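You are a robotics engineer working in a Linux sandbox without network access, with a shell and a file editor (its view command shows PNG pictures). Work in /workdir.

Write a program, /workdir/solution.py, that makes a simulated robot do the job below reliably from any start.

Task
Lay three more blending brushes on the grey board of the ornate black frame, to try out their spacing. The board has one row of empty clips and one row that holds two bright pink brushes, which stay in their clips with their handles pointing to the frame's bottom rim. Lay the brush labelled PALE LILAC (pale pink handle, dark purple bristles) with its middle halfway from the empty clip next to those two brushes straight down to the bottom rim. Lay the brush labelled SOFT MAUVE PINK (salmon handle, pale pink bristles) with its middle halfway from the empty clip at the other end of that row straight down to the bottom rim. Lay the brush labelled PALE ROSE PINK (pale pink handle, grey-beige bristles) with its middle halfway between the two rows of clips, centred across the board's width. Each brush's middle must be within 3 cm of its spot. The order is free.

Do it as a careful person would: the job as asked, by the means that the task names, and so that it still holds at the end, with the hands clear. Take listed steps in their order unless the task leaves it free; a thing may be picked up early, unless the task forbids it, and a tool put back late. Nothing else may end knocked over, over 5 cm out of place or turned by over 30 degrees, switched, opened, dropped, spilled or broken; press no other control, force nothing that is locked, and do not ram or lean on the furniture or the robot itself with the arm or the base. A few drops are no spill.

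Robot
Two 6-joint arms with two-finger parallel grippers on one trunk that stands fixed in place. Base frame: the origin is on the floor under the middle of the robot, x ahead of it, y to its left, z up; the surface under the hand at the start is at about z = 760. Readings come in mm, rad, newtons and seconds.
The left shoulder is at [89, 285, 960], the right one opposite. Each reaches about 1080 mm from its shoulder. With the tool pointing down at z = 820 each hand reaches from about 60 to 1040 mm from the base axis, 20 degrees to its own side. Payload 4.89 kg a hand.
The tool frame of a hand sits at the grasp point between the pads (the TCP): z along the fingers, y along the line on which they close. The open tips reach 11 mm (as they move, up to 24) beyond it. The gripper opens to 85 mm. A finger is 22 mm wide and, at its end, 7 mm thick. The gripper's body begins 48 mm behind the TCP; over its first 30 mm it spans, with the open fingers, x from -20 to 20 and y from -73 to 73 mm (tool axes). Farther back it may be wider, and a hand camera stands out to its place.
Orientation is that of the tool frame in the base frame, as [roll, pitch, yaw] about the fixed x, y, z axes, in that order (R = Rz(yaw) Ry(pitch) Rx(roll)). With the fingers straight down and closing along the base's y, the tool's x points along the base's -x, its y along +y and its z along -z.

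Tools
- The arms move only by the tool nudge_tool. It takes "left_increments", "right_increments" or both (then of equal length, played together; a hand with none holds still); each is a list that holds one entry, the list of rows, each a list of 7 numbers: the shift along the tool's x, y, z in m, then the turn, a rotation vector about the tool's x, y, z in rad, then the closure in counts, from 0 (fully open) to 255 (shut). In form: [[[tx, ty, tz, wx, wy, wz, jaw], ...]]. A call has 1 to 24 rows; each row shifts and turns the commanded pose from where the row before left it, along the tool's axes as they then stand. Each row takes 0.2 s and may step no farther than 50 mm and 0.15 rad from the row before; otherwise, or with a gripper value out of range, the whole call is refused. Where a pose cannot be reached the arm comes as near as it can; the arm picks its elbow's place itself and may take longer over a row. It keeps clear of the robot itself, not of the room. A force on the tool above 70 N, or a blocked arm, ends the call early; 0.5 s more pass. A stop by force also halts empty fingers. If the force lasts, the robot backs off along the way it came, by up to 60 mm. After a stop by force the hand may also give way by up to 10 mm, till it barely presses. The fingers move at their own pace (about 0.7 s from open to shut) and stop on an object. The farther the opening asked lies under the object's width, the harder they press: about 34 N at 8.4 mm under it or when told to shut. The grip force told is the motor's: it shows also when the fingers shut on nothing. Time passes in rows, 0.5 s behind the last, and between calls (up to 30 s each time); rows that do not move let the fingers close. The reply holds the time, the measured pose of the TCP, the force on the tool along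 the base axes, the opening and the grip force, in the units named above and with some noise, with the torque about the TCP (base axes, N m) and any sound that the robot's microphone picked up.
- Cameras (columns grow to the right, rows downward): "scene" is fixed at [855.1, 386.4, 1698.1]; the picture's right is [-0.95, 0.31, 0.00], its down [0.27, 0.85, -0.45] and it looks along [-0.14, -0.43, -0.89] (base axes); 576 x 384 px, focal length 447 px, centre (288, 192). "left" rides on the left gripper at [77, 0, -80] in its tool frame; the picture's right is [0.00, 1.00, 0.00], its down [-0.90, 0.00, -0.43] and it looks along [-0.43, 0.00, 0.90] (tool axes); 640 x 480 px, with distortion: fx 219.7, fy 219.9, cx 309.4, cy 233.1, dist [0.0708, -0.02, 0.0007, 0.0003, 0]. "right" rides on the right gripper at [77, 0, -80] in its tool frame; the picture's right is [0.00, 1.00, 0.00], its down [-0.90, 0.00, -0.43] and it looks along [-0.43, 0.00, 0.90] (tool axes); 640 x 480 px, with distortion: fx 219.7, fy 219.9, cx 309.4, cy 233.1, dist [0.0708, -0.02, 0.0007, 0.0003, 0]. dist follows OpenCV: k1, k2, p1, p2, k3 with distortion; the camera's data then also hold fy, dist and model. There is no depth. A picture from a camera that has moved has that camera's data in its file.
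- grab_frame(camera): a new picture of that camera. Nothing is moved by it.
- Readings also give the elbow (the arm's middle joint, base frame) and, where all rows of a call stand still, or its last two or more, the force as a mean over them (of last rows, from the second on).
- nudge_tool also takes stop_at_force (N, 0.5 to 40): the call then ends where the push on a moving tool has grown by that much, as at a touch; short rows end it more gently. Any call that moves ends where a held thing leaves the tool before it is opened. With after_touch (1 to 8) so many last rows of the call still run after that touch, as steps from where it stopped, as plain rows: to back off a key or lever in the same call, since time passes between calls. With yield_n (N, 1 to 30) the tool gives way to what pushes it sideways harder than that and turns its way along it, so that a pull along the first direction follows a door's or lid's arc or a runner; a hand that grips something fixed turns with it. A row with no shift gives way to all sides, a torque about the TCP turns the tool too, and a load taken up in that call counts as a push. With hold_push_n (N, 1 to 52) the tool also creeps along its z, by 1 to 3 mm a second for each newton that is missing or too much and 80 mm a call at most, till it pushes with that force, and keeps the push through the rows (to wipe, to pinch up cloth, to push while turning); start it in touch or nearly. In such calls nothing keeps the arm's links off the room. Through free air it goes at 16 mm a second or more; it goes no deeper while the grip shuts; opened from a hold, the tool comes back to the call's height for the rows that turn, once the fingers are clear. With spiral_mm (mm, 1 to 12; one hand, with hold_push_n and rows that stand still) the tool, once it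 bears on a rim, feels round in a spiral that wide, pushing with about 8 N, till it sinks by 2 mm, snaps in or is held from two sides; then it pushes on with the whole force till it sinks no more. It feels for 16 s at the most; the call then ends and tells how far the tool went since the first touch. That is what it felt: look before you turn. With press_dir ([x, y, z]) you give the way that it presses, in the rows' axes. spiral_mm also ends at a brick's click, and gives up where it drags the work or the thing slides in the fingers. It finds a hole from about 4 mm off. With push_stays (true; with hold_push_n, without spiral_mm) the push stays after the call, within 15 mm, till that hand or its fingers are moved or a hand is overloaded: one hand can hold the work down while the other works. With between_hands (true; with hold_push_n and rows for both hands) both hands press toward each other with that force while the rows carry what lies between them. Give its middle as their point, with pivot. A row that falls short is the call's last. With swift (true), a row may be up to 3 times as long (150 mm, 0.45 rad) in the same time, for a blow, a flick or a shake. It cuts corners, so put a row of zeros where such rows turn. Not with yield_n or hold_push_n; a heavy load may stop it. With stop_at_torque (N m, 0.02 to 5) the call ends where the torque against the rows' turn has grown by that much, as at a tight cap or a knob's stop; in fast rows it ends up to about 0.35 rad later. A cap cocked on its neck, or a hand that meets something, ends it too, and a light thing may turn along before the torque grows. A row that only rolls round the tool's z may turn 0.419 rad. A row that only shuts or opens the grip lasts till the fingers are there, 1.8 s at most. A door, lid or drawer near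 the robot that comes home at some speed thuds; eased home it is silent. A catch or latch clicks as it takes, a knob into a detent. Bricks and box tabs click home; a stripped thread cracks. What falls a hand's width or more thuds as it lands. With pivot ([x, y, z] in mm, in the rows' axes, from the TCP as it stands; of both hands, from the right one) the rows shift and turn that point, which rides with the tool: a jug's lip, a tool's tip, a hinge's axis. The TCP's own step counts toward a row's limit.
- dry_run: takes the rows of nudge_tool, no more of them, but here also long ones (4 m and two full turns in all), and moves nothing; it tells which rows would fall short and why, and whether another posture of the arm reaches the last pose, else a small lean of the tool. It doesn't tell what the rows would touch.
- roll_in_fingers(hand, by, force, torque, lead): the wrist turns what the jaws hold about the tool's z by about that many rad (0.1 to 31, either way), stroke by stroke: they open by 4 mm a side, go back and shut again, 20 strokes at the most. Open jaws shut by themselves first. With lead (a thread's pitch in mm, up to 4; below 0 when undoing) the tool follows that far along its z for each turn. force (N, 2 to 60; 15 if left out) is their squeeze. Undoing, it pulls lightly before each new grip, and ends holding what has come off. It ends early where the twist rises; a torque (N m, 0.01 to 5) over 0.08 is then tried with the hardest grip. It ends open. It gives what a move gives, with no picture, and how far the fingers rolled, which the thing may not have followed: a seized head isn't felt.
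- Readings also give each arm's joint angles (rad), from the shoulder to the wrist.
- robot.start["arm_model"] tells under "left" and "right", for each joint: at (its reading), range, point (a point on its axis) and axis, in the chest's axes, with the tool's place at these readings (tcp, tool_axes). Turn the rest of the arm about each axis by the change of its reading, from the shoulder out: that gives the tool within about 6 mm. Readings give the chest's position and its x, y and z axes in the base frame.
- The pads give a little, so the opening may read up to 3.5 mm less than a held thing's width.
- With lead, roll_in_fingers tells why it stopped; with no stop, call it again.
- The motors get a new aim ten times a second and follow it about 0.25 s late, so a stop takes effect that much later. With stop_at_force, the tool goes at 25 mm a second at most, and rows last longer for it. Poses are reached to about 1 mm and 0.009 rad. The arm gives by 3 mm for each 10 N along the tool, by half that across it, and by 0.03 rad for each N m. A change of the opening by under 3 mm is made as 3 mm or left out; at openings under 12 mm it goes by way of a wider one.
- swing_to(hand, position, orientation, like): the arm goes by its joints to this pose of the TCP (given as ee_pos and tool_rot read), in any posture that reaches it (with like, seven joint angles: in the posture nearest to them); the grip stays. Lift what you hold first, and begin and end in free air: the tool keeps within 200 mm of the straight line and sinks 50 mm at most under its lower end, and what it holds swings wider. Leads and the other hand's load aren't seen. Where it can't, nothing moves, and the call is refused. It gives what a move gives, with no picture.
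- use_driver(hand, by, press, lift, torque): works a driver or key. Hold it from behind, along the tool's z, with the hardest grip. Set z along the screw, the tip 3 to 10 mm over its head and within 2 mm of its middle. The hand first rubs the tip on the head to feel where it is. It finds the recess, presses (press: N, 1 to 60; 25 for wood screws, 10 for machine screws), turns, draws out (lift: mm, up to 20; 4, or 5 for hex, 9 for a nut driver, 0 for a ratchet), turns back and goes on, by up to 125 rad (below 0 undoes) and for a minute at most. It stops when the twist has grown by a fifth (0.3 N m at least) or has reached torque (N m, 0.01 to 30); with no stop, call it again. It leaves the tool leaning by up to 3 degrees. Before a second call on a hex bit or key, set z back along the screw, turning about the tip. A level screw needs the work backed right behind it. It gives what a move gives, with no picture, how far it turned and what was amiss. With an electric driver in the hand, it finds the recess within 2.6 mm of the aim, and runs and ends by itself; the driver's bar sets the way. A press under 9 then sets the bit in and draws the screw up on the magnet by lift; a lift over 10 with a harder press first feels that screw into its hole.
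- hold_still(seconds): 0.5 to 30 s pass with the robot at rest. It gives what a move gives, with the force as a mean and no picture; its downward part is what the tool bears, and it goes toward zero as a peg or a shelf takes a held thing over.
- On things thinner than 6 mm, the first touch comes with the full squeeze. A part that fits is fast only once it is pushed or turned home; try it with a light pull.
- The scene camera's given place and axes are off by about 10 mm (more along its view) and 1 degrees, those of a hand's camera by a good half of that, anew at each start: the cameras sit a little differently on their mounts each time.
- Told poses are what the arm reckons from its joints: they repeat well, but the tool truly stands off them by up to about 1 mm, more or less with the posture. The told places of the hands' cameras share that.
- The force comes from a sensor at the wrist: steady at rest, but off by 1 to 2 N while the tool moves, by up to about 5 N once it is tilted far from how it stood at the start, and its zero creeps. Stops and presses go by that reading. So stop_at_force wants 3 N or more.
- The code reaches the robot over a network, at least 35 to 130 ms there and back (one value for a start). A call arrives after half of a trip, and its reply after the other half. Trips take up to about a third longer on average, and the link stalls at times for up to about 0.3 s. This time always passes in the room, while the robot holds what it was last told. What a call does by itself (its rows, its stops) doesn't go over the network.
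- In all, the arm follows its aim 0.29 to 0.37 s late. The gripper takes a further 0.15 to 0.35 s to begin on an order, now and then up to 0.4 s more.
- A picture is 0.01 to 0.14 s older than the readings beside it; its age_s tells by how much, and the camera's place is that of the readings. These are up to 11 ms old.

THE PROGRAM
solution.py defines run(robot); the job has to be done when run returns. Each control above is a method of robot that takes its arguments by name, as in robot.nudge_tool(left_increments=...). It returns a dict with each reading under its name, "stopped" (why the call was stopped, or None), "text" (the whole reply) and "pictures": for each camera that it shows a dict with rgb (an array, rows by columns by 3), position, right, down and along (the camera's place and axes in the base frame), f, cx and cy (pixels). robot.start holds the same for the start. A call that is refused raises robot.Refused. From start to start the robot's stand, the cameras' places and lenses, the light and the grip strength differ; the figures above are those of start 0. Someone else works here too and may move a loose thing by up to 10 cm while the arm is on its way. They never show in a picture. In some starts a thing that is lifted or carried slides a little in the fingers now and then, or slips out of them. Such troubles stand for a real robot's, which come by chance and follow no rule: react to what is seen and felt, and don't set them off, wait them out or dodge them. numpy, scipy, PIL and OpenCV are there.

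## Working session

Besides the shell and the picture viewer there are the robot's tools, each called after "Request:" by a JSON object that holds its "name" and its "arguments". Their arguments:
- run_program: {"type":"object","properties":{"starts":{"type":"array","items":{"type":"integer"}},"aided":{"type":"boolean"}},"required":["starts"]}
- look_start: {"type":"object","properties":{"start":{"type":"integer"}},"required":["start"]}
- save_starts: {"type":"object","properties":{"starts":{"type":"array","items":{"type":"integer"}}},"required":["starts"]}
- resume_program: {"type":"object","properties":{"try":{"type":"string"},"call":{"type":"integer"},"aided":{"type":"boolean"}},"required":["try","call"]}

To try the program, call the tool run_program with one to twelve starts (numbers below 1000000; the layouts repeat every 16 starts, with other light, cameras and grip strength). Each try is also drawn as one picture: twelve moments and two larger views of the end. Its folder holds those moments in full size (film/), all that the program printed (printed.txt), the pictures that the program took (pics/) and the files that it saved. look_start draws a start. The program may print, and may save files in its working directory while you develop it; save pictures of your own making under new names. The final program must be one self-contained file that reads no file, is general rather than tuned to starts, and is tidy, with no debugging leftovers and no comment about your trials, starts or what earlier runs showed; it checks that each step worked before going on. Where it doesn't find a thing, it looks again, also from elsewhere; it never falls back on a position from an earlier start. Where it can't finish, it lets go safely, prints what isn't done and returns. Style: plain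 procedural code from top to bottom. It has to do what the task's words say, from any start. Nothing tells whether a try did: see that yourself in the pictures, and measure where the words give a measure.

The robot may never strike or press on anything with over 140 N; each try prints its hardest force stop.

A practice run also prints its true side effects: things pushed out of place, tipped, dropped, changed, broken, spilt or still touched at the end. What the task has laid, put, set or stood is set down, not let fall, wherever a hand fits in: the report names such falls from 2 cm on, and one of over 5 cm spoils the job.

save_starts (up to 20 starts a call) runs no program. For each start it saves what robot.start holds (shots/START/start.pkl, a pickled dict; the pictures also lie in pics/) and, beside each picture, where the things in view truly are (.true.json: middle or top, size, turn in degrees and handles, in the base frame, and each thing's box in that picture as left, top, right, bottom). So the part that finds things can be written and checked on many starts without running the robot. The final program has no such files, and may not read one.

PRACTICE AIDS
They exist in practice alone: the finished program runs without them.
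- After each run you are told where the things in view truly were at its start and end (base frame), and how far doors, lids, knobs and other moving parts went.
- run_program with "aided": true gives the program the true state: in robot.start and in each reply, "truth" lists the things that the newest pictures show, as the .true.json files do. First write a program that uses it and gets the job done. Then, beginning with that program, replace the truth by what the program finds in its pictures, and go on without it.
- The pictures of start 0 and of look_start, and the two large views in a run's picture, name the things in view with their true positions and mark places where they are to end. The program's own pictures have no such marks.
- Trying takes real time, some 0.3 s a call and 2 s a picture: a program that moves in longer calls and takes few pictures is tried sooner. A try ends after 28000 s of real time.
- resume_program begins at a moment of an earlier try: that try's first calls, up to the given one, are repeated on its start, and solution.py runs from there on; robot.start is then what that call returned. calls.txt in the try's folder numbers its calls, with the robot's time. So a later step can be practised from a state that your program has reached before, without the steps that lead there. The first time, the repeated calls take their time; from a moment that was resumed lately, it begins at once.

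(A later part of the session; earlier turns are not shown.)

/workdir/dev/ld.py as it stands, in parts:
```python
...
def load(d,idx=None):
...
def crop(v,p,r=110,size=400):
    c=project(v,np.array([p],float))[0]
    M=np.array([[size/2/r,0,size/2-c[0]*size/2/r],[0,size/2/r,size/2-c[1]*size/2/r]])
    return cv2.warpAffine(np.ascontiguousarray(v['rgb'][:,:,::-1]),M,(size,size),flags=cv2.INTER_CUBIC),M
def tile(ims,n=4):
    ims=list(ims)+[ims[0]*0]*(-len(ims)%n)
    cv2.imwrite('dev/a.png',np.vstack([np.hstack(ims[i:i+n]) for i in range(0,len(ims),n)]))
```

```bash
cd /workdir && cat dev/p2.py
```

```text
# ------------------------------------------------------------------ the arms

def tool_axes(yaw, tilt, lean):
    """The tool with its camera behind it and its fingers pointing forward by tilt and left by lean."""
    return Rotation.from_euler("ZXY", [yaw, lean, -tilt]).as_matrix() * [-1, 1, -1]


def tool_pose(job, hand):
    now = job["now"]
    return np.array(now[hand + "_ee_pos"], float), Rotation.from_euler("xyz", now[hand + "_tool_rot"]).as_matrix()


def tool_angles(job, hand):
    yaw, lean, tilt = Rotation.from_matrix(tool_pose(job, hand)[1] * [-1, 1, -1]).as_euler("ZXY")
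    return np.array([yaw, -tilt, lean])


def opening(job, hand):
    return job["now"][hand + "_opening"]


def tip_drop(tilt):
    """How far the lowest corner of the fingers is under the TCP."""
    return TIP_REACH * np.cos(tilt) + FINGER_HALF_WIDTH * abs(np.sin(tilt))


def shoulder(job, hand):
    start = job["robot"].start
    return np.add(start["arm_model"][hand]["point"][0], start["chest position"])


def reaches(job, hand, place, angles):
    """Whether the arm gets to this pose with every joint well inside its range."""
    if abs(angles[0]) > 2.7:
        return False
    start = job["robot"].start
    model, chest = start["arm_model"][hand], np.array(start["chest axes"], float)
    joints = [i for i, axis in enumerate(model["axis"]) if any(axis)]
    at, limits, points, axes = (np.array(model[key], float)[joints] for key in ("at", "range", "point", "axis"))
    goal, goal_axes = chest @ (np.asarray(place) - start["chest position"]), chest @ tool_axes(*angles)
    change = np.zeros(len(joints))
    for _ in range(30):
        turn, shift, lines = np.eye(3), np.zeros(3), []
        for point, axis, step in zip(points, axes, Rotation.from_rotvec(axes * change[:, None]).as_matrix()):
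            lines.append((turn @ point + shift, turn @ axis))
            turn, shift = turn @ step, shift + turn @ (point - step @ point)
        tcp = turn @ model["tcp"] + shift
        twist = Rotation.from_matrix(goal_axes @ np.array(model["tool_axes"]) @ turn.T).as_rotvec()
        miss = np.r_[(goal - tcp) / 300, twist]
        if np.linalg.norm(miss) < 1e-3:
            return bool(((at + change > limits[:, 0] + 0.25) & (at + change < limits[:, 1] - 0.25)).all())
        pivots, ways = np.array(lines).transpose(1, 0, 2)
        jacobian = np.c_[np.cross(ways, tcp - pivots) / 300, ways]
        move = jacobian @ np.linalg.solve(jacobian.T @ jacobian + 1e-3 * np.eye(6), miss)
        change += move * min(1, 0.3 / np.abs(move).max())
    return False


def nudge(job, hand, rows, **options):
    """Play the rows; tells why they were stopped, or None."""
    jaw = float(np.clip(255 * (1 - job["grip"][hand] / WIDE_OPEN), 0, 255))
    rows = [[float(value) for value in row] + [jaw] for row in rows]
    for first in range(0, len(rows), 24):
        job["now"] = job["robot"].nudge_tool(**{hand + "_increments": [rows[first:first + 24]]}, **options)
        if job["now"]["stopped"]:
            return job["now"]["stopped"]
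    return None


def straight_rows(job, hand, goal, angles, step):
    (place, axes), first = tool_pose(job, hand), tool_angles(job, hand)
    count = int(max(np.linalg.norm(goal - place) / step, np.linalg.norm(angles - first) / 0.11)) + 1
    rows = []
    for i in range(1, count + 1):
        turn = Rotation.from_matrix(axes.T @ tool_axes(*(first + (angles - first) * i / count))).as_rotvec()
        turn *= min(1, 0.145 / max(np.linalg.norm(turn), 1e-9))
        rows.append([*(axes.T @ (goal - place) / count / 1000), *turn])
        axes = axes @ Rotation.from_rotvec(turn).as_matrix()
    return rows


def holding(job, hand):
    return job["grip"][hand] == 0 and opening(job, hand) > 3


def go(job, hand, goal, angles, step=40.0):
    """Move straight through free air. Ends early if the fingers lose what they hold."""
    for _ in range(2):
        stopped = nudge(job, hand, straight_rows(job, hand, goal, angles, step))
        if stopped and "left the tool" in stopped:
            nudge(job, hand, np.zeros((3, 6)))
            if not holding(job, hand):
                return
        elif stopped:
            raise RuntimeError(f"the {hand} arm was {stopped}")
        elif np.linalg.norm(tool_pose(job, hand)[0] - goal) < 4:
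            return
    raise RuntimeError(f"the {hand} arm did not get to {np.round(goal)}")


def rise(job, hand, z):
    """Go up to this height, along the fingers if they lean sideways."""
    place, angles = tool_pose(job, hand)[0], tool_angles(job, hand)
    up = heading(angles[0], 0.0, angles[2])[:, 2]
    if place[2] < z - 0.5:
        go(job, hand, place + up * (z - place[2]) / up[2], angles, 15.0)


def feel_down(job, hand, goal, angles):
    """Sink slowly to the goal, or till the hand touches something; tells whether it did."""
    return nudge(job, hand, straight_rows(job, hand, goal, angles, 3.0), stop_at_force=TOUCH_FORCE) is not None


def grip(job, hand, width):
    job["grip"][hand] = width
    if abs(opening(job, hand) - width) > 1.5:
        nudge(job, hand, np.zeros((1, 6)))


def release(job, hand):
    """Open just enough to free a brush and lift the fingers clear of it."""
    if job["grip"][hand] == 0:
        rise(job, hand, tool_pose(job, hand)[0][2] + 4 * abs(tool_angles(job, hand)[2]))
        grip(job, hand, max(opening(job, hand) + 8, 18))
    rise(job, hand, CARRY_Z + 45)


def park(job, hand):
    """Set down whatever the hand still holds and take it out of the way."""
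    if holding(job, hand):
        feel_down(job, hand, np.r_[tool_pose(job, hand)[0][:2], TABLE_Z + TIP_REACH - 5], tool_angles(job, hand))
    release(job, hand)
    job["grip"][hand] = WIDE_OPEN
    go(job, hand, np.array([540, 400 * SIDE[hand], TABLE_Z + 220]), np.zeros(3))


def photograph(job, hand):
    picture = job["robot"].grab_frame(camera=hand)["pictures"][hand]
    view = make_view(picture, (*tool_pose(job, hand), opening(job, hand)))
    return remount(view, job["mount"].get(hand, np.zeros(6)))


def look_from(job, hand, eye, yaw):
    """A picture looking down from eye, or from as near to it as the arm reaches."""
    yaw = float(np.clip(wrap(yaw), -2.4, 2.4))
    inward = (shoulder(job, hand) - eye) * [1, 1, 0]
    inward /= np.linalg.norm(inward)
    for back in range(0, 400, 20):
        angles = (yaw, min(back / 500, 0.3) * max(-inward @ heading(yaw)[:, 0], 0), 0.0)
        place = eye + back * inward - tool_axes(*angles) @ job["camera"][hand]
        if reaches(job, hand, place, angles):
            job["grip"][hand] = WIDE_OPEN
            go(job, hand, place, angles)
            grip(job, hand, WIDE_OPEN)
            return photograph(job, hand)
    raise RuntimeError(f"the {hand} camera cannot be brought over {eye.round()}")


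def look_closely(job, hand, pose):
    """Two views of a brush's place, from its left and its right."""
    back = -45 if abs(pose[3]) < 2.4 else 45
    eyes = [np.r_[pose[:2], TABLE_Z + 180] + heading(pose[3]) @ [back, across, 0] for across in (-40, 40)]
    eyes.sort(key=lambda eye: np.linalg.norm(eye - tool_pose(job, hand)[0]))
    return [look_from(job, hand, eye, pose[3] + np.pi * (back > 0)) for eye in eyes][::-1]


# ------------------------------------------------------------------ the plan

def pose_on_board(board, pose):
    """A brush's pose in the base frame, from its pose in the board's axes."""
    return np.r_[on_board(board, *pose[:3]), wrap(pose[3] + board["yaw"]), pose[4:]]


def clip_distance(clips, local):
    """How far places on the board are from the nearest clip's tongue."""
    over = np.abs(local[..., None, :2] - clips) - CLIP_TONGUE
    return np.linalg.norm(np.maximum(over, 0), axis=-1).min(-1)


def find_pink(views, board):
    """The poses of the bright pink brushes on the board."""
    brushes = find_brushes(views, on_board(board, board["length"] / 4, 0, AXIS_HEIGHT), board["width"] / 2)
    return np.array([brush["pose"] for brush in brushes
                     if brush["colours"][0] > 0.24 and beyond_board(board, brush["pose"][:3]) < 0][:2])


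def read_board(views, board, pink):
    """The clips, the two pink brushes and the three spots, in the board's axes; None if unclear."""
    if len(pink) != 2:
        return None
    clips = find_clips(views, board, pink)
    pink = np.array([np.r_[to_board(board, pose[:3])[:2], AXIS_HEIGHT, pose[3] - board["yaw"], 0, 0] for pose in pink])
    is_lower = clips[:, 0] < pink[:, 0].mean() + HALF_LENGTH
    rows = []
    for group in (clips[is_lower], clips[~is_lower]):
        level = np.abs(group[:, :1] - group[:, 0]) < 7
        if len(group) < 3 or level.sum(1).max() < 3:
            return None
        rows.append(group[level[np.argmax(level.sum(1))]])
    lower, upper = rows

    # Even gaps from the pink brushes to the far rim show that no clip was overlooked.
    away = -np.sign(pink[:, 1].mean())
    lower = lower[np.argsort(away * lower[:, 1])]
    gaps = np.diff(np.r_[(away * pink[:, 1]).max(), away * lower[:, 1], board["width"] / 2])
    if gaps.max() > 1.5 * gaps[1:-1].min() or gaps.min() < 0.55 * np.median(gaps):
        return None
    spots = {LILAC: lower[0] * [0.5, 1], MAUVE: lower[-1] * [0.5, 1],
             ROSE: np.array([(lower[:, 0].mean() + upper[:, 0].mean()) / 2, 0])}
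    return {"clips": np.r_[lower, upper, [[lower[0, 0], v] for v in pink[:, 1]]], "pink": pink, "spots": spots}


def locate_board(job, views):
    """Find the board anew in these views; tells whether it was found."""
    board = find_board(views)
    if board is not None:
        board, share = fit_board(views, board, resize=True)
        if share > 0.7:
            job["board"] = board
            return True
    return False


def first_sight(job, hand):
    """Roughly where the board is: by the scene camera, else by the hand's."""
    board = find_board([make_view(job["robot"].grab_frame(camera="scene")["pictures"]["scene"])])
    for x, y in ((750, 0), (750, 250), (500, 0), (500, 250)):
        if board is None:
            board = find_board([look_from(job, hand, np.array([x, y * SIDE[hand], TABLE_Z + 380]), 0.0)])
    if board is None:
        raise RuntimeError("the frame was not found")
    return board


def survey(job, hand):
    """Look at the frame from several sides, to learn how the hand's camera sits and what is on the board."""
    side = SIDE[hand]
    eyes = ((0, 210, 200, 0), (100, 230, 165, -75), (50, 80, 165, 55), (20, 0, 230, 0), (60, 20, 150, -10))
    for extra in (0, 20, -15):
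        board = first_sight(job, hand)
        views = [look_from(job, hand, on_board(board, u - extra, side * v, height + abs(extra)), side * np.radians(yaw))
                 for u, v, height, yaw in eyes]
        error = mount_error(views, board)
        if error is None or not locate_board(job, [remount(view, error) for view in views]):
            continue
        pink = max((find_pink([remount(view, error)], job["board"]) for view in views[-2:]), key=len)

        # The pink brushes lie flat on the board, which tells the camera's height more exactly.
        if len(pink):
            views += look_closely(job, hand, np.r_[pink[:, :3].mean(0), pink[0, 3:]])
            closer = find_pink([remount(view, error) for view in views[-2:]], job["board"])
            if len(closer) == 2:
                pink = closer
                error[:3] -= views[0]["axes"][2] * (pink[:, 2].mean() - TABLE_Z - BOARD_HEIGHT - AXIS_HEIGHT)
        views = [remount(view, error) for view in views]
        if locate_board(job, views):
            job["layout"] = job["layout"] or read_board(views, job["board"], pink)
            if job["layout"]:
                job["mount"][hand] = error
                return
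    raise RuntimeError("the board and its clips could not be measured")


def flat_pose(board, clips, spot, taken, best_yaw):
    """The pose nearest to the spot in which a brush lies flat on the board, clear of rim, clips and brushes.

    A brush is longer than the way from a clip to the rim, so its neck may pass between two clips."""
    steps = np.arange(-110, 111.0)
    local = grid([*spot, 0], 0.0, steps, steps)
    free = np.min([clip_distance(clips, local)] + [brush_distance(pose, local) - 2 for pose in taken], axis=0)
    inside = -beyond_board(dict(board, origin=np.zeros(3), yaw=0.0), local)
    shifts = local[..., :2].reshape(-1, 2) - spot
    shifts = shifts[np.linalg.norm(shifts, axis=1) < PLAN_RADIUS]
    s = np.arange(-72.5, 73, 2.5)
    radius = np.minimum(half_width(s), HALF_LENGTH - np.abs(s))
    rim_margin = np.where(s < -65, -2.5, 2.5)
    best, best_cost = None, np.inf
    for yaw in best_yaw + np.radians(np.arange(-30, 31)):
        cells = np.moveaxis(shifts[:, None] + np.outer(s, heading(yaw)[:2, 0]) - steps[0], 2, 0)
        to_things, to_rim = (ndimage.map_coordinates(field, cells, order=1) - radius for field in (free, inside))
        room = to_things.min(1)
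        cost = (np.linalg.norm(shifts, axis=1) + 3 * abs(yaw - best_yaw) - 0.5 * np.minimum(room, 8)
                + 10 * np.maximum(2.5 - room, 0) + 10 * np.maximum(rim_margin - to_rim, 0).max(1))
        if cost.min() < best_cost:
            best, best_cost = np.r_[spot + shifts[np.argmin(cost)], AXIS_HEIGHT, yaw, 0, 0], cost.min()
    return best


def plan_goals(job, hand, name):
    """Settle where this brush is to lie, in the board's axes. The two tight spots get their room first."""
    board, layout = job["board"], job["layout"]
    for each in (LILAC, MAUVE, name):
        if each not in job["goals"]:
            spot = layout["spots"][each]
            way = on_board(board, *spot) - shoulder(job, hand)
            best_yaw = wrap(np.arctan2(way[1], way[0]) - board["yaw"]) if each == ROSE else 0.0
            taken = [*layout["pink"], *job["goals"].values()]
            job["goals"][each] = flat_pose(board, layout["clips"], spot, taken, best_yaw)


def floor_height(job, view, points, others):
    """The height of whatever a finger would come down on at these points."""
    board = job["board"]
    beyond = beyond_board(board, points)
    top, seen = sample(view, points * [1, 1, 0] + [0, 0, TABLE_Z + BOARD_HEIGHT])
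    height = np.where(beyond < 2, TABLE_Z + BOARD_HEIGHT, TABLE_Z)
    ornament = (beyond < 1.6 * FRAME_WIDTH) & seen & (top[..., 2] < 0.2)
    height[(beyond >= 2) & ((beyond < 20) | ornament)] = TABLE_Z + FRAME_HEIGHT
    height[clip_distance(job["layout"]["clips"], to_board(board, points)) < 1] = TABLE_Z + BOARD_HEIGHT + CLIP_HEIGHT
    for pose in others + [pose_on_board(board, pose) for pose in job["layout"]["pink"]]:
        s = (points - pose[:3]) @ heading(pose[3])[:, 0]
        crest = pose[2] + s * np.tan(pose[4]) + np.where(s > HEAD_START, HEAD_TOP, half_thick(s))
        height = np.where(brush_distance(pose, points) < 0.5, np.maximum(height, crest), height)
    return height


def grasp_place(pose, station, tilt):
    """The TCP's place for fingers astride the brush at this station, as deep as its underside."""
    on_axis = pose[:3] + station * heading(pose[3], pose[4])[:, 0]
    return on_axis - heading(pose[3])[:, 0] * TIP_REACH * np.sin(tilt) + [0, 0, tip_drop(tilt) - AXIS_HEIGHT]


def choose_grasp(job, hand, view, pose, others, goal, failed):
    """A grip near the middle, with room for the fingers, that the arm reaches here and at the goal; or None.

    A brush that has rolled over is to be set down with a lean, so that it tips back onto its flat side."""
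    options = []
    for station, margin in itertools.product((0, 6, 12, -8, -18, -28, -38, -48), (4.5, 2.5)):
        along = station + np.linspace(-1, 1, 13) * (FINGER_HALF_WIDTH + 1)
        half = half_width(along[1:-1]).max()
        across = np.linspace(half + 1, half + margin + FINGER_THICK + 1, 7)
        floor = floor_height(job, view, grid(pose[:3], pose[3], along, np.r_[-across, across]), others)
        depth = pose[2] + station * np.sin(pose[4]) - floor.max()
        cost = abs(station) / 6 + 3 * max(3 - depth, 0) - 1.5 * margin + 12 * sum(abs(station - s) < 7 for s in failed)
        options.append((cost, station, 2 * (half + margin)))
    for (_, station, width), lean, tilt in itertools.product(sorted(options), (-np.sign(pose[5]) * LEAN, 0.0), TILTS):
        pick_tilt = min(tilt + pose[4], TILTS[-1] + 0.04)
        if (reaches(job, hand, grasp_place(goal, station, tilt) + [0, 0, 50], (goal[3], tilt, 0.0))
                and reaches(job, hand, grasp_place(goal, station, tilt) + [0, 0, 50], (goal[3], tilt, 1.15 * lean))
                and reaches(job, hand, grasp_place(pose, station, pick_tilt) + [0, 0, 50], (pose[3], pick_tilt, 0.0))):
            return {"station": station, "width": width, "pick_tilt": pick_tilt, "tilt": tilt, "lean": lean}
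    return None


# ------------------------------------------------------------------- the job

def surface_z(job, place):
    """About how high a brush's axis lies at this place."""
    return TABLE_Z + AXIS_HEIGHT + np.interp(beyond_board(job["board"], place), [-20, 10, 45, FRAME_WIDTH + 10],
                                             [BOARD_HEIGHT, FRAME_HEIGHT - 2, FRAME_HEIGHT - 4, 0])


def pick_out(job, views, place, radius, name):
    """The named brush around a place, or None, and the other brushes there.

    Once handled it may hide its bristles: it is then the one with its handle that is no other known brush."""
    handle = COLOURS[name][:2] if name in job["handled"] else None
    brushes = find_brushes(views, np.r_[place[:2], surface_z(job, place[:3])], radius, handle)
    brush = named(brushes, name)
    if brush is None and handle:
        strangers = [other for other in brushes if unlike(other["colours"], handle) < 1.5
                     and not any(unlike(other["colours"], known["colours"]) < 1
                                 or np.linalg.norm(other["pose"][:2] - known["pose"][:2]) < 12
                                 for known in job["bystanders"] if unlike(known["colours"], handle) < 2.5)]
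        brush = min(strangers, key=lambda other: np.linalg.norm(other["pose"][:2] - place[:2]), default=None)
    elif brush is not None and not handle:
        job["bystanders"] += [other for other in brushes if not any(named([other], each) for each in COLOURS)]
    return brush, [other for other in brushes if other is not brush]


def look_over(job, hand, place):
    """A view of a place from well above."""
    return look_from(job, hand, np.array([place[0] - 85, place[1], TABLE_Z + 270]), 0.0)


def measure_brush(job, hand, name, pose):
    """Find the brush at or around its last known pose: (its pose, the poses of its neighbours, a view), or None."""
    last_known = pose[:3]
    for offset in (None, (0, 0), (-60, 0), (0, 90), (0, -90), (90, 0)):
        if offset is not None:
            place = last_known + [*offset, 0]
            brush, _ = pick_out(job, [look_over(job, hand, place)], place, 170, name)
            if brush is None:
                continue
            pose = brush["pose"]
        for _ in range(2):
            views = look_closely(job, hand, pose)
            brush, others = pick_out(job, views, pose, 115, name)
            if brush is None:
                break
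            if np.linalg.norm(brush["pose"][:2] - pose[:2]) < 35 and abs(wrap(brush["pose"][3] - pose[3])) < 0.6:
                return brush["pose"], [other["pose"] for other in others], views[0]
            pose = brush["pose"]
    return None


def check_board(job, hand, view):
    """The board as this view shows it; if the frame is not where it was, it is found again."""
    board, share = fit_board([view], job["board"], resize=False)
    if share > 0.6:
        return board
    if not locate_board(job, [view]):
        place, angles = tool_pose(job, hand)[0], tool_angles(job, hand)
        go(job, hand, place + heading(angles[0]) @ [-90, 0, 110], angles, 25.0)
        found = locate_board(job, [photograph(job, hand)])
        go(job, hand, place, angles, 25.0)
        if not found:
            raise RuntimeError("the frame is no longer where it was")
    return job["board"]


def off_spot(job, board, name, pose):
    """How far the brush's middle is from its spot."""
    middle = pose[:3] + heading(*pose[3:])[:, 2] * (HEAD_TOP - AXIS_HEIGHT) / 2
    return np.linalg.norm(to_board(board, middle)[:2] - job["layout"]["spots"][name])


def allowed_miss(job, name):
    return max(np.linalg.norm(job["goals"][name][:2] - job["layout"]["spots"][name]) + 3.5, 12)


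def lies_flat(pose):
    return abs(pose[5]) < 1 and pose[2] + 50 * abs(pose[4]) < TABLE_Z + BOARD_HEIGHT + AXIS_HEIGHT + 4


def in_tool(job, hand, pose):
    """A brush's middle and axes in the tool's axes."""
    place, axes = tool_pose(job, hand)
    return (pose[:3] - place) @ axes, axes.T @ heading(*pose[3:])


def held_pose(job, hand, hold):
    place, axes = tool_pose(job, hand)
    return np.r_[place + axes @ hold[0], Rotation.from_matrix(axes @ hold[1]).as_euler("ZYX") * [1, -1, 1]]


def pick_up(job, hand, name, pose, grasp):
    """Grip the brush. Tells how it then lies in the tool, or "moved" or "missed"."""
    station, tilt = grasp["station"], grasp["pick_tilt"]
    job["grip"][hand] = grasp["width"]
    place = grasp_place(pose, station, tilt)
    go(job, hand, np.r_[place[:2], max(place[2] + 35, CARRY_Z + tip_drop(tilt))], (pose[3], tilt, 0.0))
    grip(job, hand, grasp["width"])
    seen, share = fit_brush([photograph(job, hand)], pose, COLOURS[name], LEEWAY_LEVEL)
    if share < 0.45 or np.linalg.norm(seen[:2] - pose[:2]) > 7:
        return "moved"
    pose, place, angles = seen, grasp_place(seen, station, tilt), (seen[3], tilt, 0.0)
    touched = feel_down(job, hand, place - [0, 0, 5], angles)
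    z = tool_pose(job, hand)[0][2]
    if z > place[2] + AXIS_HEIGHT - 1:
        return "missed"
    go(job, hand, np.r_[place[:2], z + 1.2 if touched else place[2] - 1], angles)
    seen, share = fit_brush([photograph(job, hand)], pose, COLOURS[name], LEEWAY_LEVEL)
    if share < 0.35 or np.linalg.norm(seen[:2] - pose[:2]) > 7:
        return "moved"
    grip(job, hand, 0)
    job["handled"].add(name)
    if not 4 < opening(job, hand) < grasp["width"] - 2:
        return "missed"

    # The pads centre the brush and square it, flat or on edge; the opening tells which.
    under_pads = station + np.linspace(-1, 1, 5) * FINGER_HALF_WIDTH
    on_edge = opening(job, hand) < (half_width(under_pads) + half_thick(under_pads)).max() - 1.2
    roll = np.sign(seen[5]) * np.pi / 2 if on_edge else np.pi * round(seen[5] / np.pi)
    middle, axes = in_tool(job, hand, np.r_[seen[:3], tool_angles(job, hand)[0], seen[4], roll])
    return middle * [1, 0, 1], axes


def bring_over(hold, goal, tilt, lean):
    """The TCP's place and the tool's angles that put the held brush at the goal."""
    way = tool_axes(0.0, tilt, lean) @ hold[1][:, 0]
    angles = (goal[3] - np.arctan2(way[1], way[0]), tilt, lean)
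    return goal[:3] - tool_axes(*angles) @ hold[0], angles


def carry_and_lay(job, hand, name, hold, grasp):
    """Carry the brush low to its goal and set it down by touch. Tells where it was last in the fingers."""
    tilt, board = grasp["tilt"], job["board"]
    rolled = abs(held_pose(job, hand, hold)[5]) > 1
    hover = max(CARRY_Z + tip_drop(tilt), tool_pose(job, hand)[0][2] + 25)
    for attempt in range(3):
        rise(job, hand, hover)
        place, angles = bring_over(hold, pose_on_board(board, job["goals"][name]), tilt, 0.0)
        if holding(job, hand):
            go(job, hand, np.r_[place[:2], hover], angles, 25.0)
        if not holding(job, hand):
            break

        # The brush may have slid in the fingers, and the frame may have been moved.
        view, width = photograph(job, hand), opening(job, hand)
        seen, share = fit_brush([view], held_pose(job, hand, hold), COLOURS[name], LEEWAY_HELD)
        if share > 0.35:
            hold = in_tool(job, hand, seen)
        board = check_board(job, hand, view)
        aim, angles = bring_over(hold, pose_on_board(board, job["goals"][name]), tilt, rolled * grasp["lean"])
        if np.linalg.norm(aim[:2] - place[:2]) > 20 and attempt < 2:
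            continue
        if holding(job, hand):
            go(job, hand, aim + [0, 0, CLIP_HEIGHT + 9 + 6 * rolled], angles, 10.0)
        if holding(job, hand):
            feel_down(job, hand, aim - [0, 0, 8], angles)
        is_down = tool_pose(job, hand)[0][2] < aim[2] + 5 + 10 * rolled and abs(opening(job, hand) - width) < 1
        if is_down or not holding(job, hand):
            break
    return held_pose(job, hand, hold)


def lay_brush(job, hand, name, pose):
    """Bring the brush to its spot, again and again if need be, till it is seen to lie there."""
    plan_goals(job, hand, name)
    failed, propped = [], 0
    for attempts_left in range(10, -1, -1):
        found = measure_brush(job, hand, name, pose)
        if found is None:
            return
        pose, others, view = found
        at_spot = False
        if beyond_board(job["board"], pose[:3]) < 0:
            miss = off_spot(job, check_board(job, hand, view), name, pose)
            at_spot = miss < allowed_miss(job, name)
        grasp = choose_grasp(job, hand, view, pose, others, pose_on_board(job["board"], job["goals"][name]), failed)
        can_go_on = grasp is not None and attempts_left > 0
        if at_spot and (lies_flat(pose) or propped == 2 or not can_go_on):
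            job["laid"][name] = (pose, miss)
            return
        if not can_go_on:
            return
        propped += at_spot
        hold = pick_up(job, hand, name, pose, grasp)
        if hold == "missed":
            failed.append(grasp["station"])
        elif hold != "moved":
            pose, failed = carry_and_lay(job, hand, name, hold, grasp), []
            if not holding(job, hand):
                print(f"{name} slipped out of the fingers; looking for it.")
        release(job, hand)


def look_for(job, hand, names, widely):
    """Rough poses of the named brushes that lie on this hand's side of the frame or on it."""
    beside = job["board"]["width"] / 2 + FRAME_WIDTH + 50
    places = [(60, beside)] + widely * [(80, 30), (-90, beside), (200, beside), (60, beside + 170), (-170, 60)]
    found = {}
    for u, v in places:
        if len(found) < len(names):
            place = on_board(job["board"], u, v * SIDE[hand])
            view = look_over(job, hand, place)
            for name in names:
                brush, _ = pick_out(job, [view], place, 170, name)
                if brush is not None:
                    found.setdefault(name, brush["pose"])
    return found


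def check_laid(job, hand):
    """Look once more at the brushes on the board, and strike off any that has left its spot."""
    view = look_from(job, hand, on_board(job["board"], 50, 0, 210), 0.0)
    board = check_board(job, hand, view)
    for name, (pose, _) in list(job["laid"].items()):
        pose, share = fit_brush([view], pose, COLOURS[name], LEEWAY_LEVEL)
        miss = off_spot(job, board, name, pose)
        job["laid"][name] = (pose, miss)
        if share < 0.35 or miss > allowed_miss(job, name) + 2:
            del job["laid"][name]


def run(robot):
    job = {"robot": robot, "now": robot.start, "grip": {hand: WIDE_OPEN for hand in SIDE}, "camera": {}, "mount": {},
           "board": None, "layout": None, "goals": {}, "laid": {}, "handled": set(), "bystanders": []}
    for hand in SIDE:
        place, axes = tool_pose(job, hand)
        job["camera"][hand] = (robot.start["pictures"][hand]["position"] - place) @ axes

    # The hands take turns; from its second turn on, a hand searches farther afield.
    try:
        park(job, "right")
        for turn, hand in enumerate(list(SIDE) * 3):
            wanted = [name for name in COLOURS if name not in job["laid"]]
            if not wanted:
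                break
            try:
                if hand not in job["mount"]:
                    survey(job, hand)
                for name, pose in look_for(job, hand, wanted, widely=turn > 1).items():
                    lay_brush(job, hand, name, pose)
                if len(job["laid"]) == len(COLOURS):
                    check_laid(job, hand)
            except (RuntimeError, robot.Refused) as trouble:
                print(f"Interrupted: {trouble}.")
                job["mount"].pop(hand, None)
            park(job, hand)
    except (RuntimeError, robot.Refused) as trouble:
        print(f"Stopped: {trouble}.")

    for name in COLOURS:
        if name in job["laid"]:
            pose, miss = job["laid"][name]
            print(f"{name} lies on the board, {miss:.0f} mm from its spot{'' if lies_flat(pose) else ', but not flat'}.")
        else:
            print(f"NOT DONE: {name} was not seen to lie at its spot.")
```

```bash
cd /workdir && cat dev/dbg.py dev/sab.py dev/ld.py dev/sh.py dev/gl.py; ls runs; ls runs/008_start16 | head; nproc
```

```text
# ---- development wrapper (not in the final file)
import sys as _sy, pickle as _pk, time as _tm, traceback as _tb
_LOG, _TXT, _ST = [], [], {}
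def _f(x):
    if isinstance(x, dict):
        if 'robot' in x: return ''
        if 'tints' in x: return 'V'
        return '{' + ' '.join(f'{k}:{_f(v)}' for k, v in x.items()) + '}'
    if isinstance(x, np.ndarray): return _f(x.tolist())
    if isinstance(x, (list, tuple)): return '[' + ' '.join(_f(v) for v in x) + ']'
    if isinstance(x, float): return '%.1f' % x if abs(x) > 3.2 else '%.2f' % x
    return str(x)
def _wrap(n):
    f = globals()[n]
    def g(*a, **k):
        if a and isinstance(a[0], dict) and 'robot' in a[0]: _ST['job'] = a[0]
        r = f(*a, **k)
        _TXT.append(f"{_ST['job']['now']['time_s']} {n}({' '.join(x[-9:] for x in a[:4] if isinstance(x, str))}) -> {_f(r[0] if isinstance(r, tuple) else r)}")
        return r
    globals()[n] = g
for _n in 'park mount_error locate_board find_pink read_board choose_grasp measure_brush off_spot lies_flat pick_up carry_and_lay look_for'.split(): _wrap(_n)
_fb = fit_brush
def fit_brush(views, pose, handle, leeway):
    r = _fb(views, pose, handle, leeway)
    if _sy._getframe(1).f_code.co_name != 'find_brushes': _TXT.append(f'   fit {_f(pose)} -> {_f(r)}')
    return r
class _R:
    def __init__(s, r): s.r = r; s.start = r.start; s.Refused = r.Refused; s.now = r.start
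    def nudge_tool(s, **k):
        s.now = s.r.nudge_tool(**k)
        if s.now['stopped'] and 'as was asked' not in s.now['stopped']: _TXT.append('STOP ' + s.now['stopped'])
        if 'stop_at_force' in k and s.now['stopped']: _h = list(k)[0].split('_')[0]; _TXT.append(f"   touch {_f(s.now[_h+'_ee_pos'])} o={s.now[_h+'_opening']} F={_f(s.now[_h+'_wrist_force'])}")
        return s.now
    def grab_frame(s, camera):
        r = s.r.grab_frame(camera=camera); t = r.get('truth')
        _LOG.append((camera, dict({k: v for k, v in s.now.items() if k != 'pictures'}, truth=t, tag='', i=0, mount=_ST['job']['mount'].get(camera)), r['pictures'][camera]))
        h = camera if camera != 'scene' else 'left'
        _TXT.append(f"   PIC {len(_LOG)-1} {camera} {_f(s.now[h+'_ee_pos'])} o={s.now[h+'_opening']} " + (' '.join('%d,%d,%d/%d/%d' % (*t[i]['centre'], t[i]['yaw'], t[i]['tilt']) for i in (2, 4, 0)) if t else ''))
        return r
_run = run
def run(robot):
    t = _tm.process_time()
    try: _run(_R(robot))
    except Exception: print(_tb.format_exc())
    _pk.dump(_LOG, open('log.pkl', 'wb')); open('txt.txt', 'w').write('\n'.join(_TXT) + '\n')
    _pk.dump({k: v for k, v in _ST['job'].items() if k not in ('robot', 'now')}, open('job.pkl', 'wb'))
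    print('cpu', round(_tm.process_time() - t), 'pics', len(_LOG))


# ---- practice only: drop each brush once at a chance place, to exercise the recovery
_cl = carry_and_lay
def carry_and_lay(job, hand, name, hold, grasp):
    if name in _ST.setdefault('dropped', set()): return _cl(job, hand, name, hold, grasp)
    _ST['dropped'].add(name)
    rng = _ST.setdefault('rng', np.random.default_rng(int(job['robot'].start['pictures']['scene']['rgb'].sum())))
    hover = CARRY_Z + tip_drop(grasp['tilt'])
    rise(job, hand, hover)
    place, angles = bring_over(hold, pose_on_board(job['board'], job['goals'][name]), grasp['tilt'], 0.0)
    f = rng.uniform(-0.05, 1); p0, a0 = tool_pose(job, hand)[0], tool_angles(job, hand)
    lean = rng.choice([-0.5, 0, 0.5])
    p, a = p0 + f * (np.r_[place[:2], hover] - p0), a0 + f * (angles - a0) + [rng.normal() * 0.15, 0, lean]
    if not reaches(job, hand, p, a): a[2] *= -1
    if holding(job, hand): go(job, hand, p, a, 25.0)
    _TXT.append(f'DROP f={f:.2f} lean={a[2]:.1f}')
    grip(job, hand, 35); grip(job, hand, 0)
    return held_pose(job, hand, hold)
import sys,glob,pickle,time
sys.path.insert(0,'dev')
from sol import *
np.set_printoptions(precision=2,suppress=True,linewidth=220)
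def load(d,idx=None):
    L=pickle.load(open(d+'/log.pkl','rb'));out={}
    for k,(h,r,c) in enumerate(L):
        if idx is not None and k not in idx: continue
        tool=None if h=='scene' else (np.array(r[h+'_ee_pos']),Rotation.from_euler('xyz',r[h+'_tool_rot']).as_matrix(),r[h+'_opening'])
        v=make_view(c,tool)
        if r.get('mount') is not None: v=remount(v,r['mount'])
        out[k]=dict(v,cam=h,truth=r['truth'],rgb=c['rgb'],mount=r.get('mount'))
    return out
def crop(v,p,r=110,size=400):
    c=project(v,np.array([p],float))[0]
    M=np.array([[size/2/r,0,size/2-c[0]*size/2/r],[0,size/2/r,size/2-c[1]*size/2/r]])
    return cv2.warpAffine(np.ascontiguousarray(v['rgb'][:,:,::-1]),M,(size,size),flags=cv2.INTER_CUBIC),M
def tile(ims,n=4):
    ims=list(ims)+[ims[0]*0]*(-len(ims)%n)
    cv2.imwrite('dev/a.png',np.vstack([np.hstack(ims[i:i+n]) for i in range(0,len(ims),n)]))
import sys,re
# condensed trace: one line per decision, with the truth of the brush in question
for d in sys.argv[1:]:
    print('==',d); pic=''; truth=['']*3; n=0; fits=[]; touch=[]
    for l in open(d+'/txt.txt'):
        l=l.rstrip()
        if ' PIC ' in l: w=l.split(); pic=w[1]; truth=w[-3:]; n+=1; o=w[6]; continue
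        if l.startswith('   fit'): fits.append(l.split()[-1][:-1]); continue
        if l.startswith('   touch'): touch.append(l.split()[3][:-1]); continue
        if re.search(r'park|locate_board|read_board|look_for|lies_flat.*True|mount_error.*\[',l): continue
        if 'find_pink' in l:
            z=re.findall(r'\[[-\d.]+ [-\d.]+ ([\d.]+)',l)
            if z!=['774.5']*2: print('  pink',z)
            continue
        k=0 if 'ROSE PINK' in l else 1 if 'AUVE PINK' in l else 2 if 'LILAC' in l else None
        l=re.sub(r'(ROSE PINK|AUVE PINK|ALE LILAC)',lambda m:{'R':'ro','A':'ma' if 'U' in m[0] else 'li'}[m[0][0]],l).replace('left ','').replace('right ','')
        if 'choose_grasp' in l: print('     grasp',re.sub(r'[a-z_]+:','',l.split('->')[1])); continue
        if 'off_spot' in l: print('     '+l.split(' ',1)[1],*fits); fits=[]; continue
        print(l[:110],*(['| T',truth[k],'pic',pic,'n',n,o if 'carry' in l else '',*fits,*touch] if k is not None else []))
        if k is not None: n=0; fits=[]; touch=[]
from ld import *
np.set_printoptions(precision=1)
for d in sorted(glob.glob(sys.argv[1])):
  j=pickle.load(open(d+'/job.pkl','rb')); c=j['layout']['clips']
  print(d[-4:],c[:4].ravel(),*[np.r_[j['goals'][n][:2],np.degrees(j['goals'][n][3])] for n in (LILAC,MAUVE,ROSE)],j['layout']['spots'][ROSE][0].round(1))
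002_start1
003_start1
004_start0
004_start10
004_start11
004_start12
004_start2
004_start3
004_start4
004_start5
004_start6
004_start7
004_start8
004_start9
005_start9
006_start13
006_start14
006_start15
006_start16
006_start17
006_start18
006_start19
006_start20
007_start14
007_start18
007_start20
008_start13
008_start15
008_start16
008_start19
008_start20
calls.txt
film
film.png
job.pkl
log.pkl
pics
printed.txt
solution.py
txt.txt
2
```

```bash
cd /workdir && cat dev/p1.py dev/p2.py > dev/sol.py && cp dev/p1.py dev/p1_v2.py && cp dev/p2.py dev/p2_v2.py && cat > dev/v1.py <<'E'
from ld import *
cases=[('008_start13',61,0),('008_start13',34,4),('008_start16',13,2),('008_start16',23,2),('008_start16',60,0),('008_start19',44,0),('008_start19',75,0),('008_start16',135,2)]
ims=[]
for d,k,t in cases:
    v=load('runs/'+d,[k])[k]; T=v['truth'][t]; print(d,k,T)
    im,M=crop(v,T['centre'],120,450); ims.append(im)
tile(ims)
E
python3 dev/v1.py
```

```text
008_start13 61 {'name': 'blending brush', 'centre': [840.0, -111.0, 784.0], 'size': [149.0, 25.0, 24.0], 'yaw': 24.0, 'tilt': 83, 'foot_top_z': [767.0, 801.0]}
008_start13 34 {'name': 'blending brush', 'centre': [878.0, 86.0, 780.0], 'size': [149.0, 25.0, 24.0], 'yaw': -1.0, 'tilt': 84, 'foot_top_z': [765.0, 795.0]}
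008_start16 13 {'name': 'blending brush', 'centre': [843.0, 220.0, 770.0], 'size': [149.0, 23.0, 24.0], 'yaw': 19.0, 'tilt': 90, 'foot_top_z': [757.0, 783.0]}
008_start16 23 {'name': 'blending brush', 'centre': [867.0, 153.0, 785.0], 'size': [149.0, 23.0, 24.0], 'yaw': 0.0, 'tilt': 94, 'foot_top_z': [771.0, 799.0]}
008_start16 60 {'name': 'blending brush', 'centre': [803.0, -80.0, 787.0], 'size': [149.0, 25.0, 24.0], 'yaw': 4.0, 'tilt': 94, 'foot_top_z': [773.0, 801.0]}
008_start19 44 {'name': 'blending brush', 'centre': [807.0, -75.0, 786.0], 'size': [149.0, 25.0, 24.0], 'yaw': 22.0, 'tilt': 37, 'foot_top_z': [768.0, 805.0]}
008_start19 75 {'name': 'blending brush', 'centre': [824.0, -28.0, 782.0], 'size': [149.0, 25.0, 24.0], 'yaw': 15.0, 'tilt': 36, 'foot_top_z': [764.0, 799.0]}
008_start16 135 {'name': 'blending brush', 'centre': [874.0, 169.0, 785.0], 'size': [149.0, 23.0, 24.0], 'yaw': 0.0, 'tilt': 94, 'foot_top_z': [771.0, 799.0]}
```

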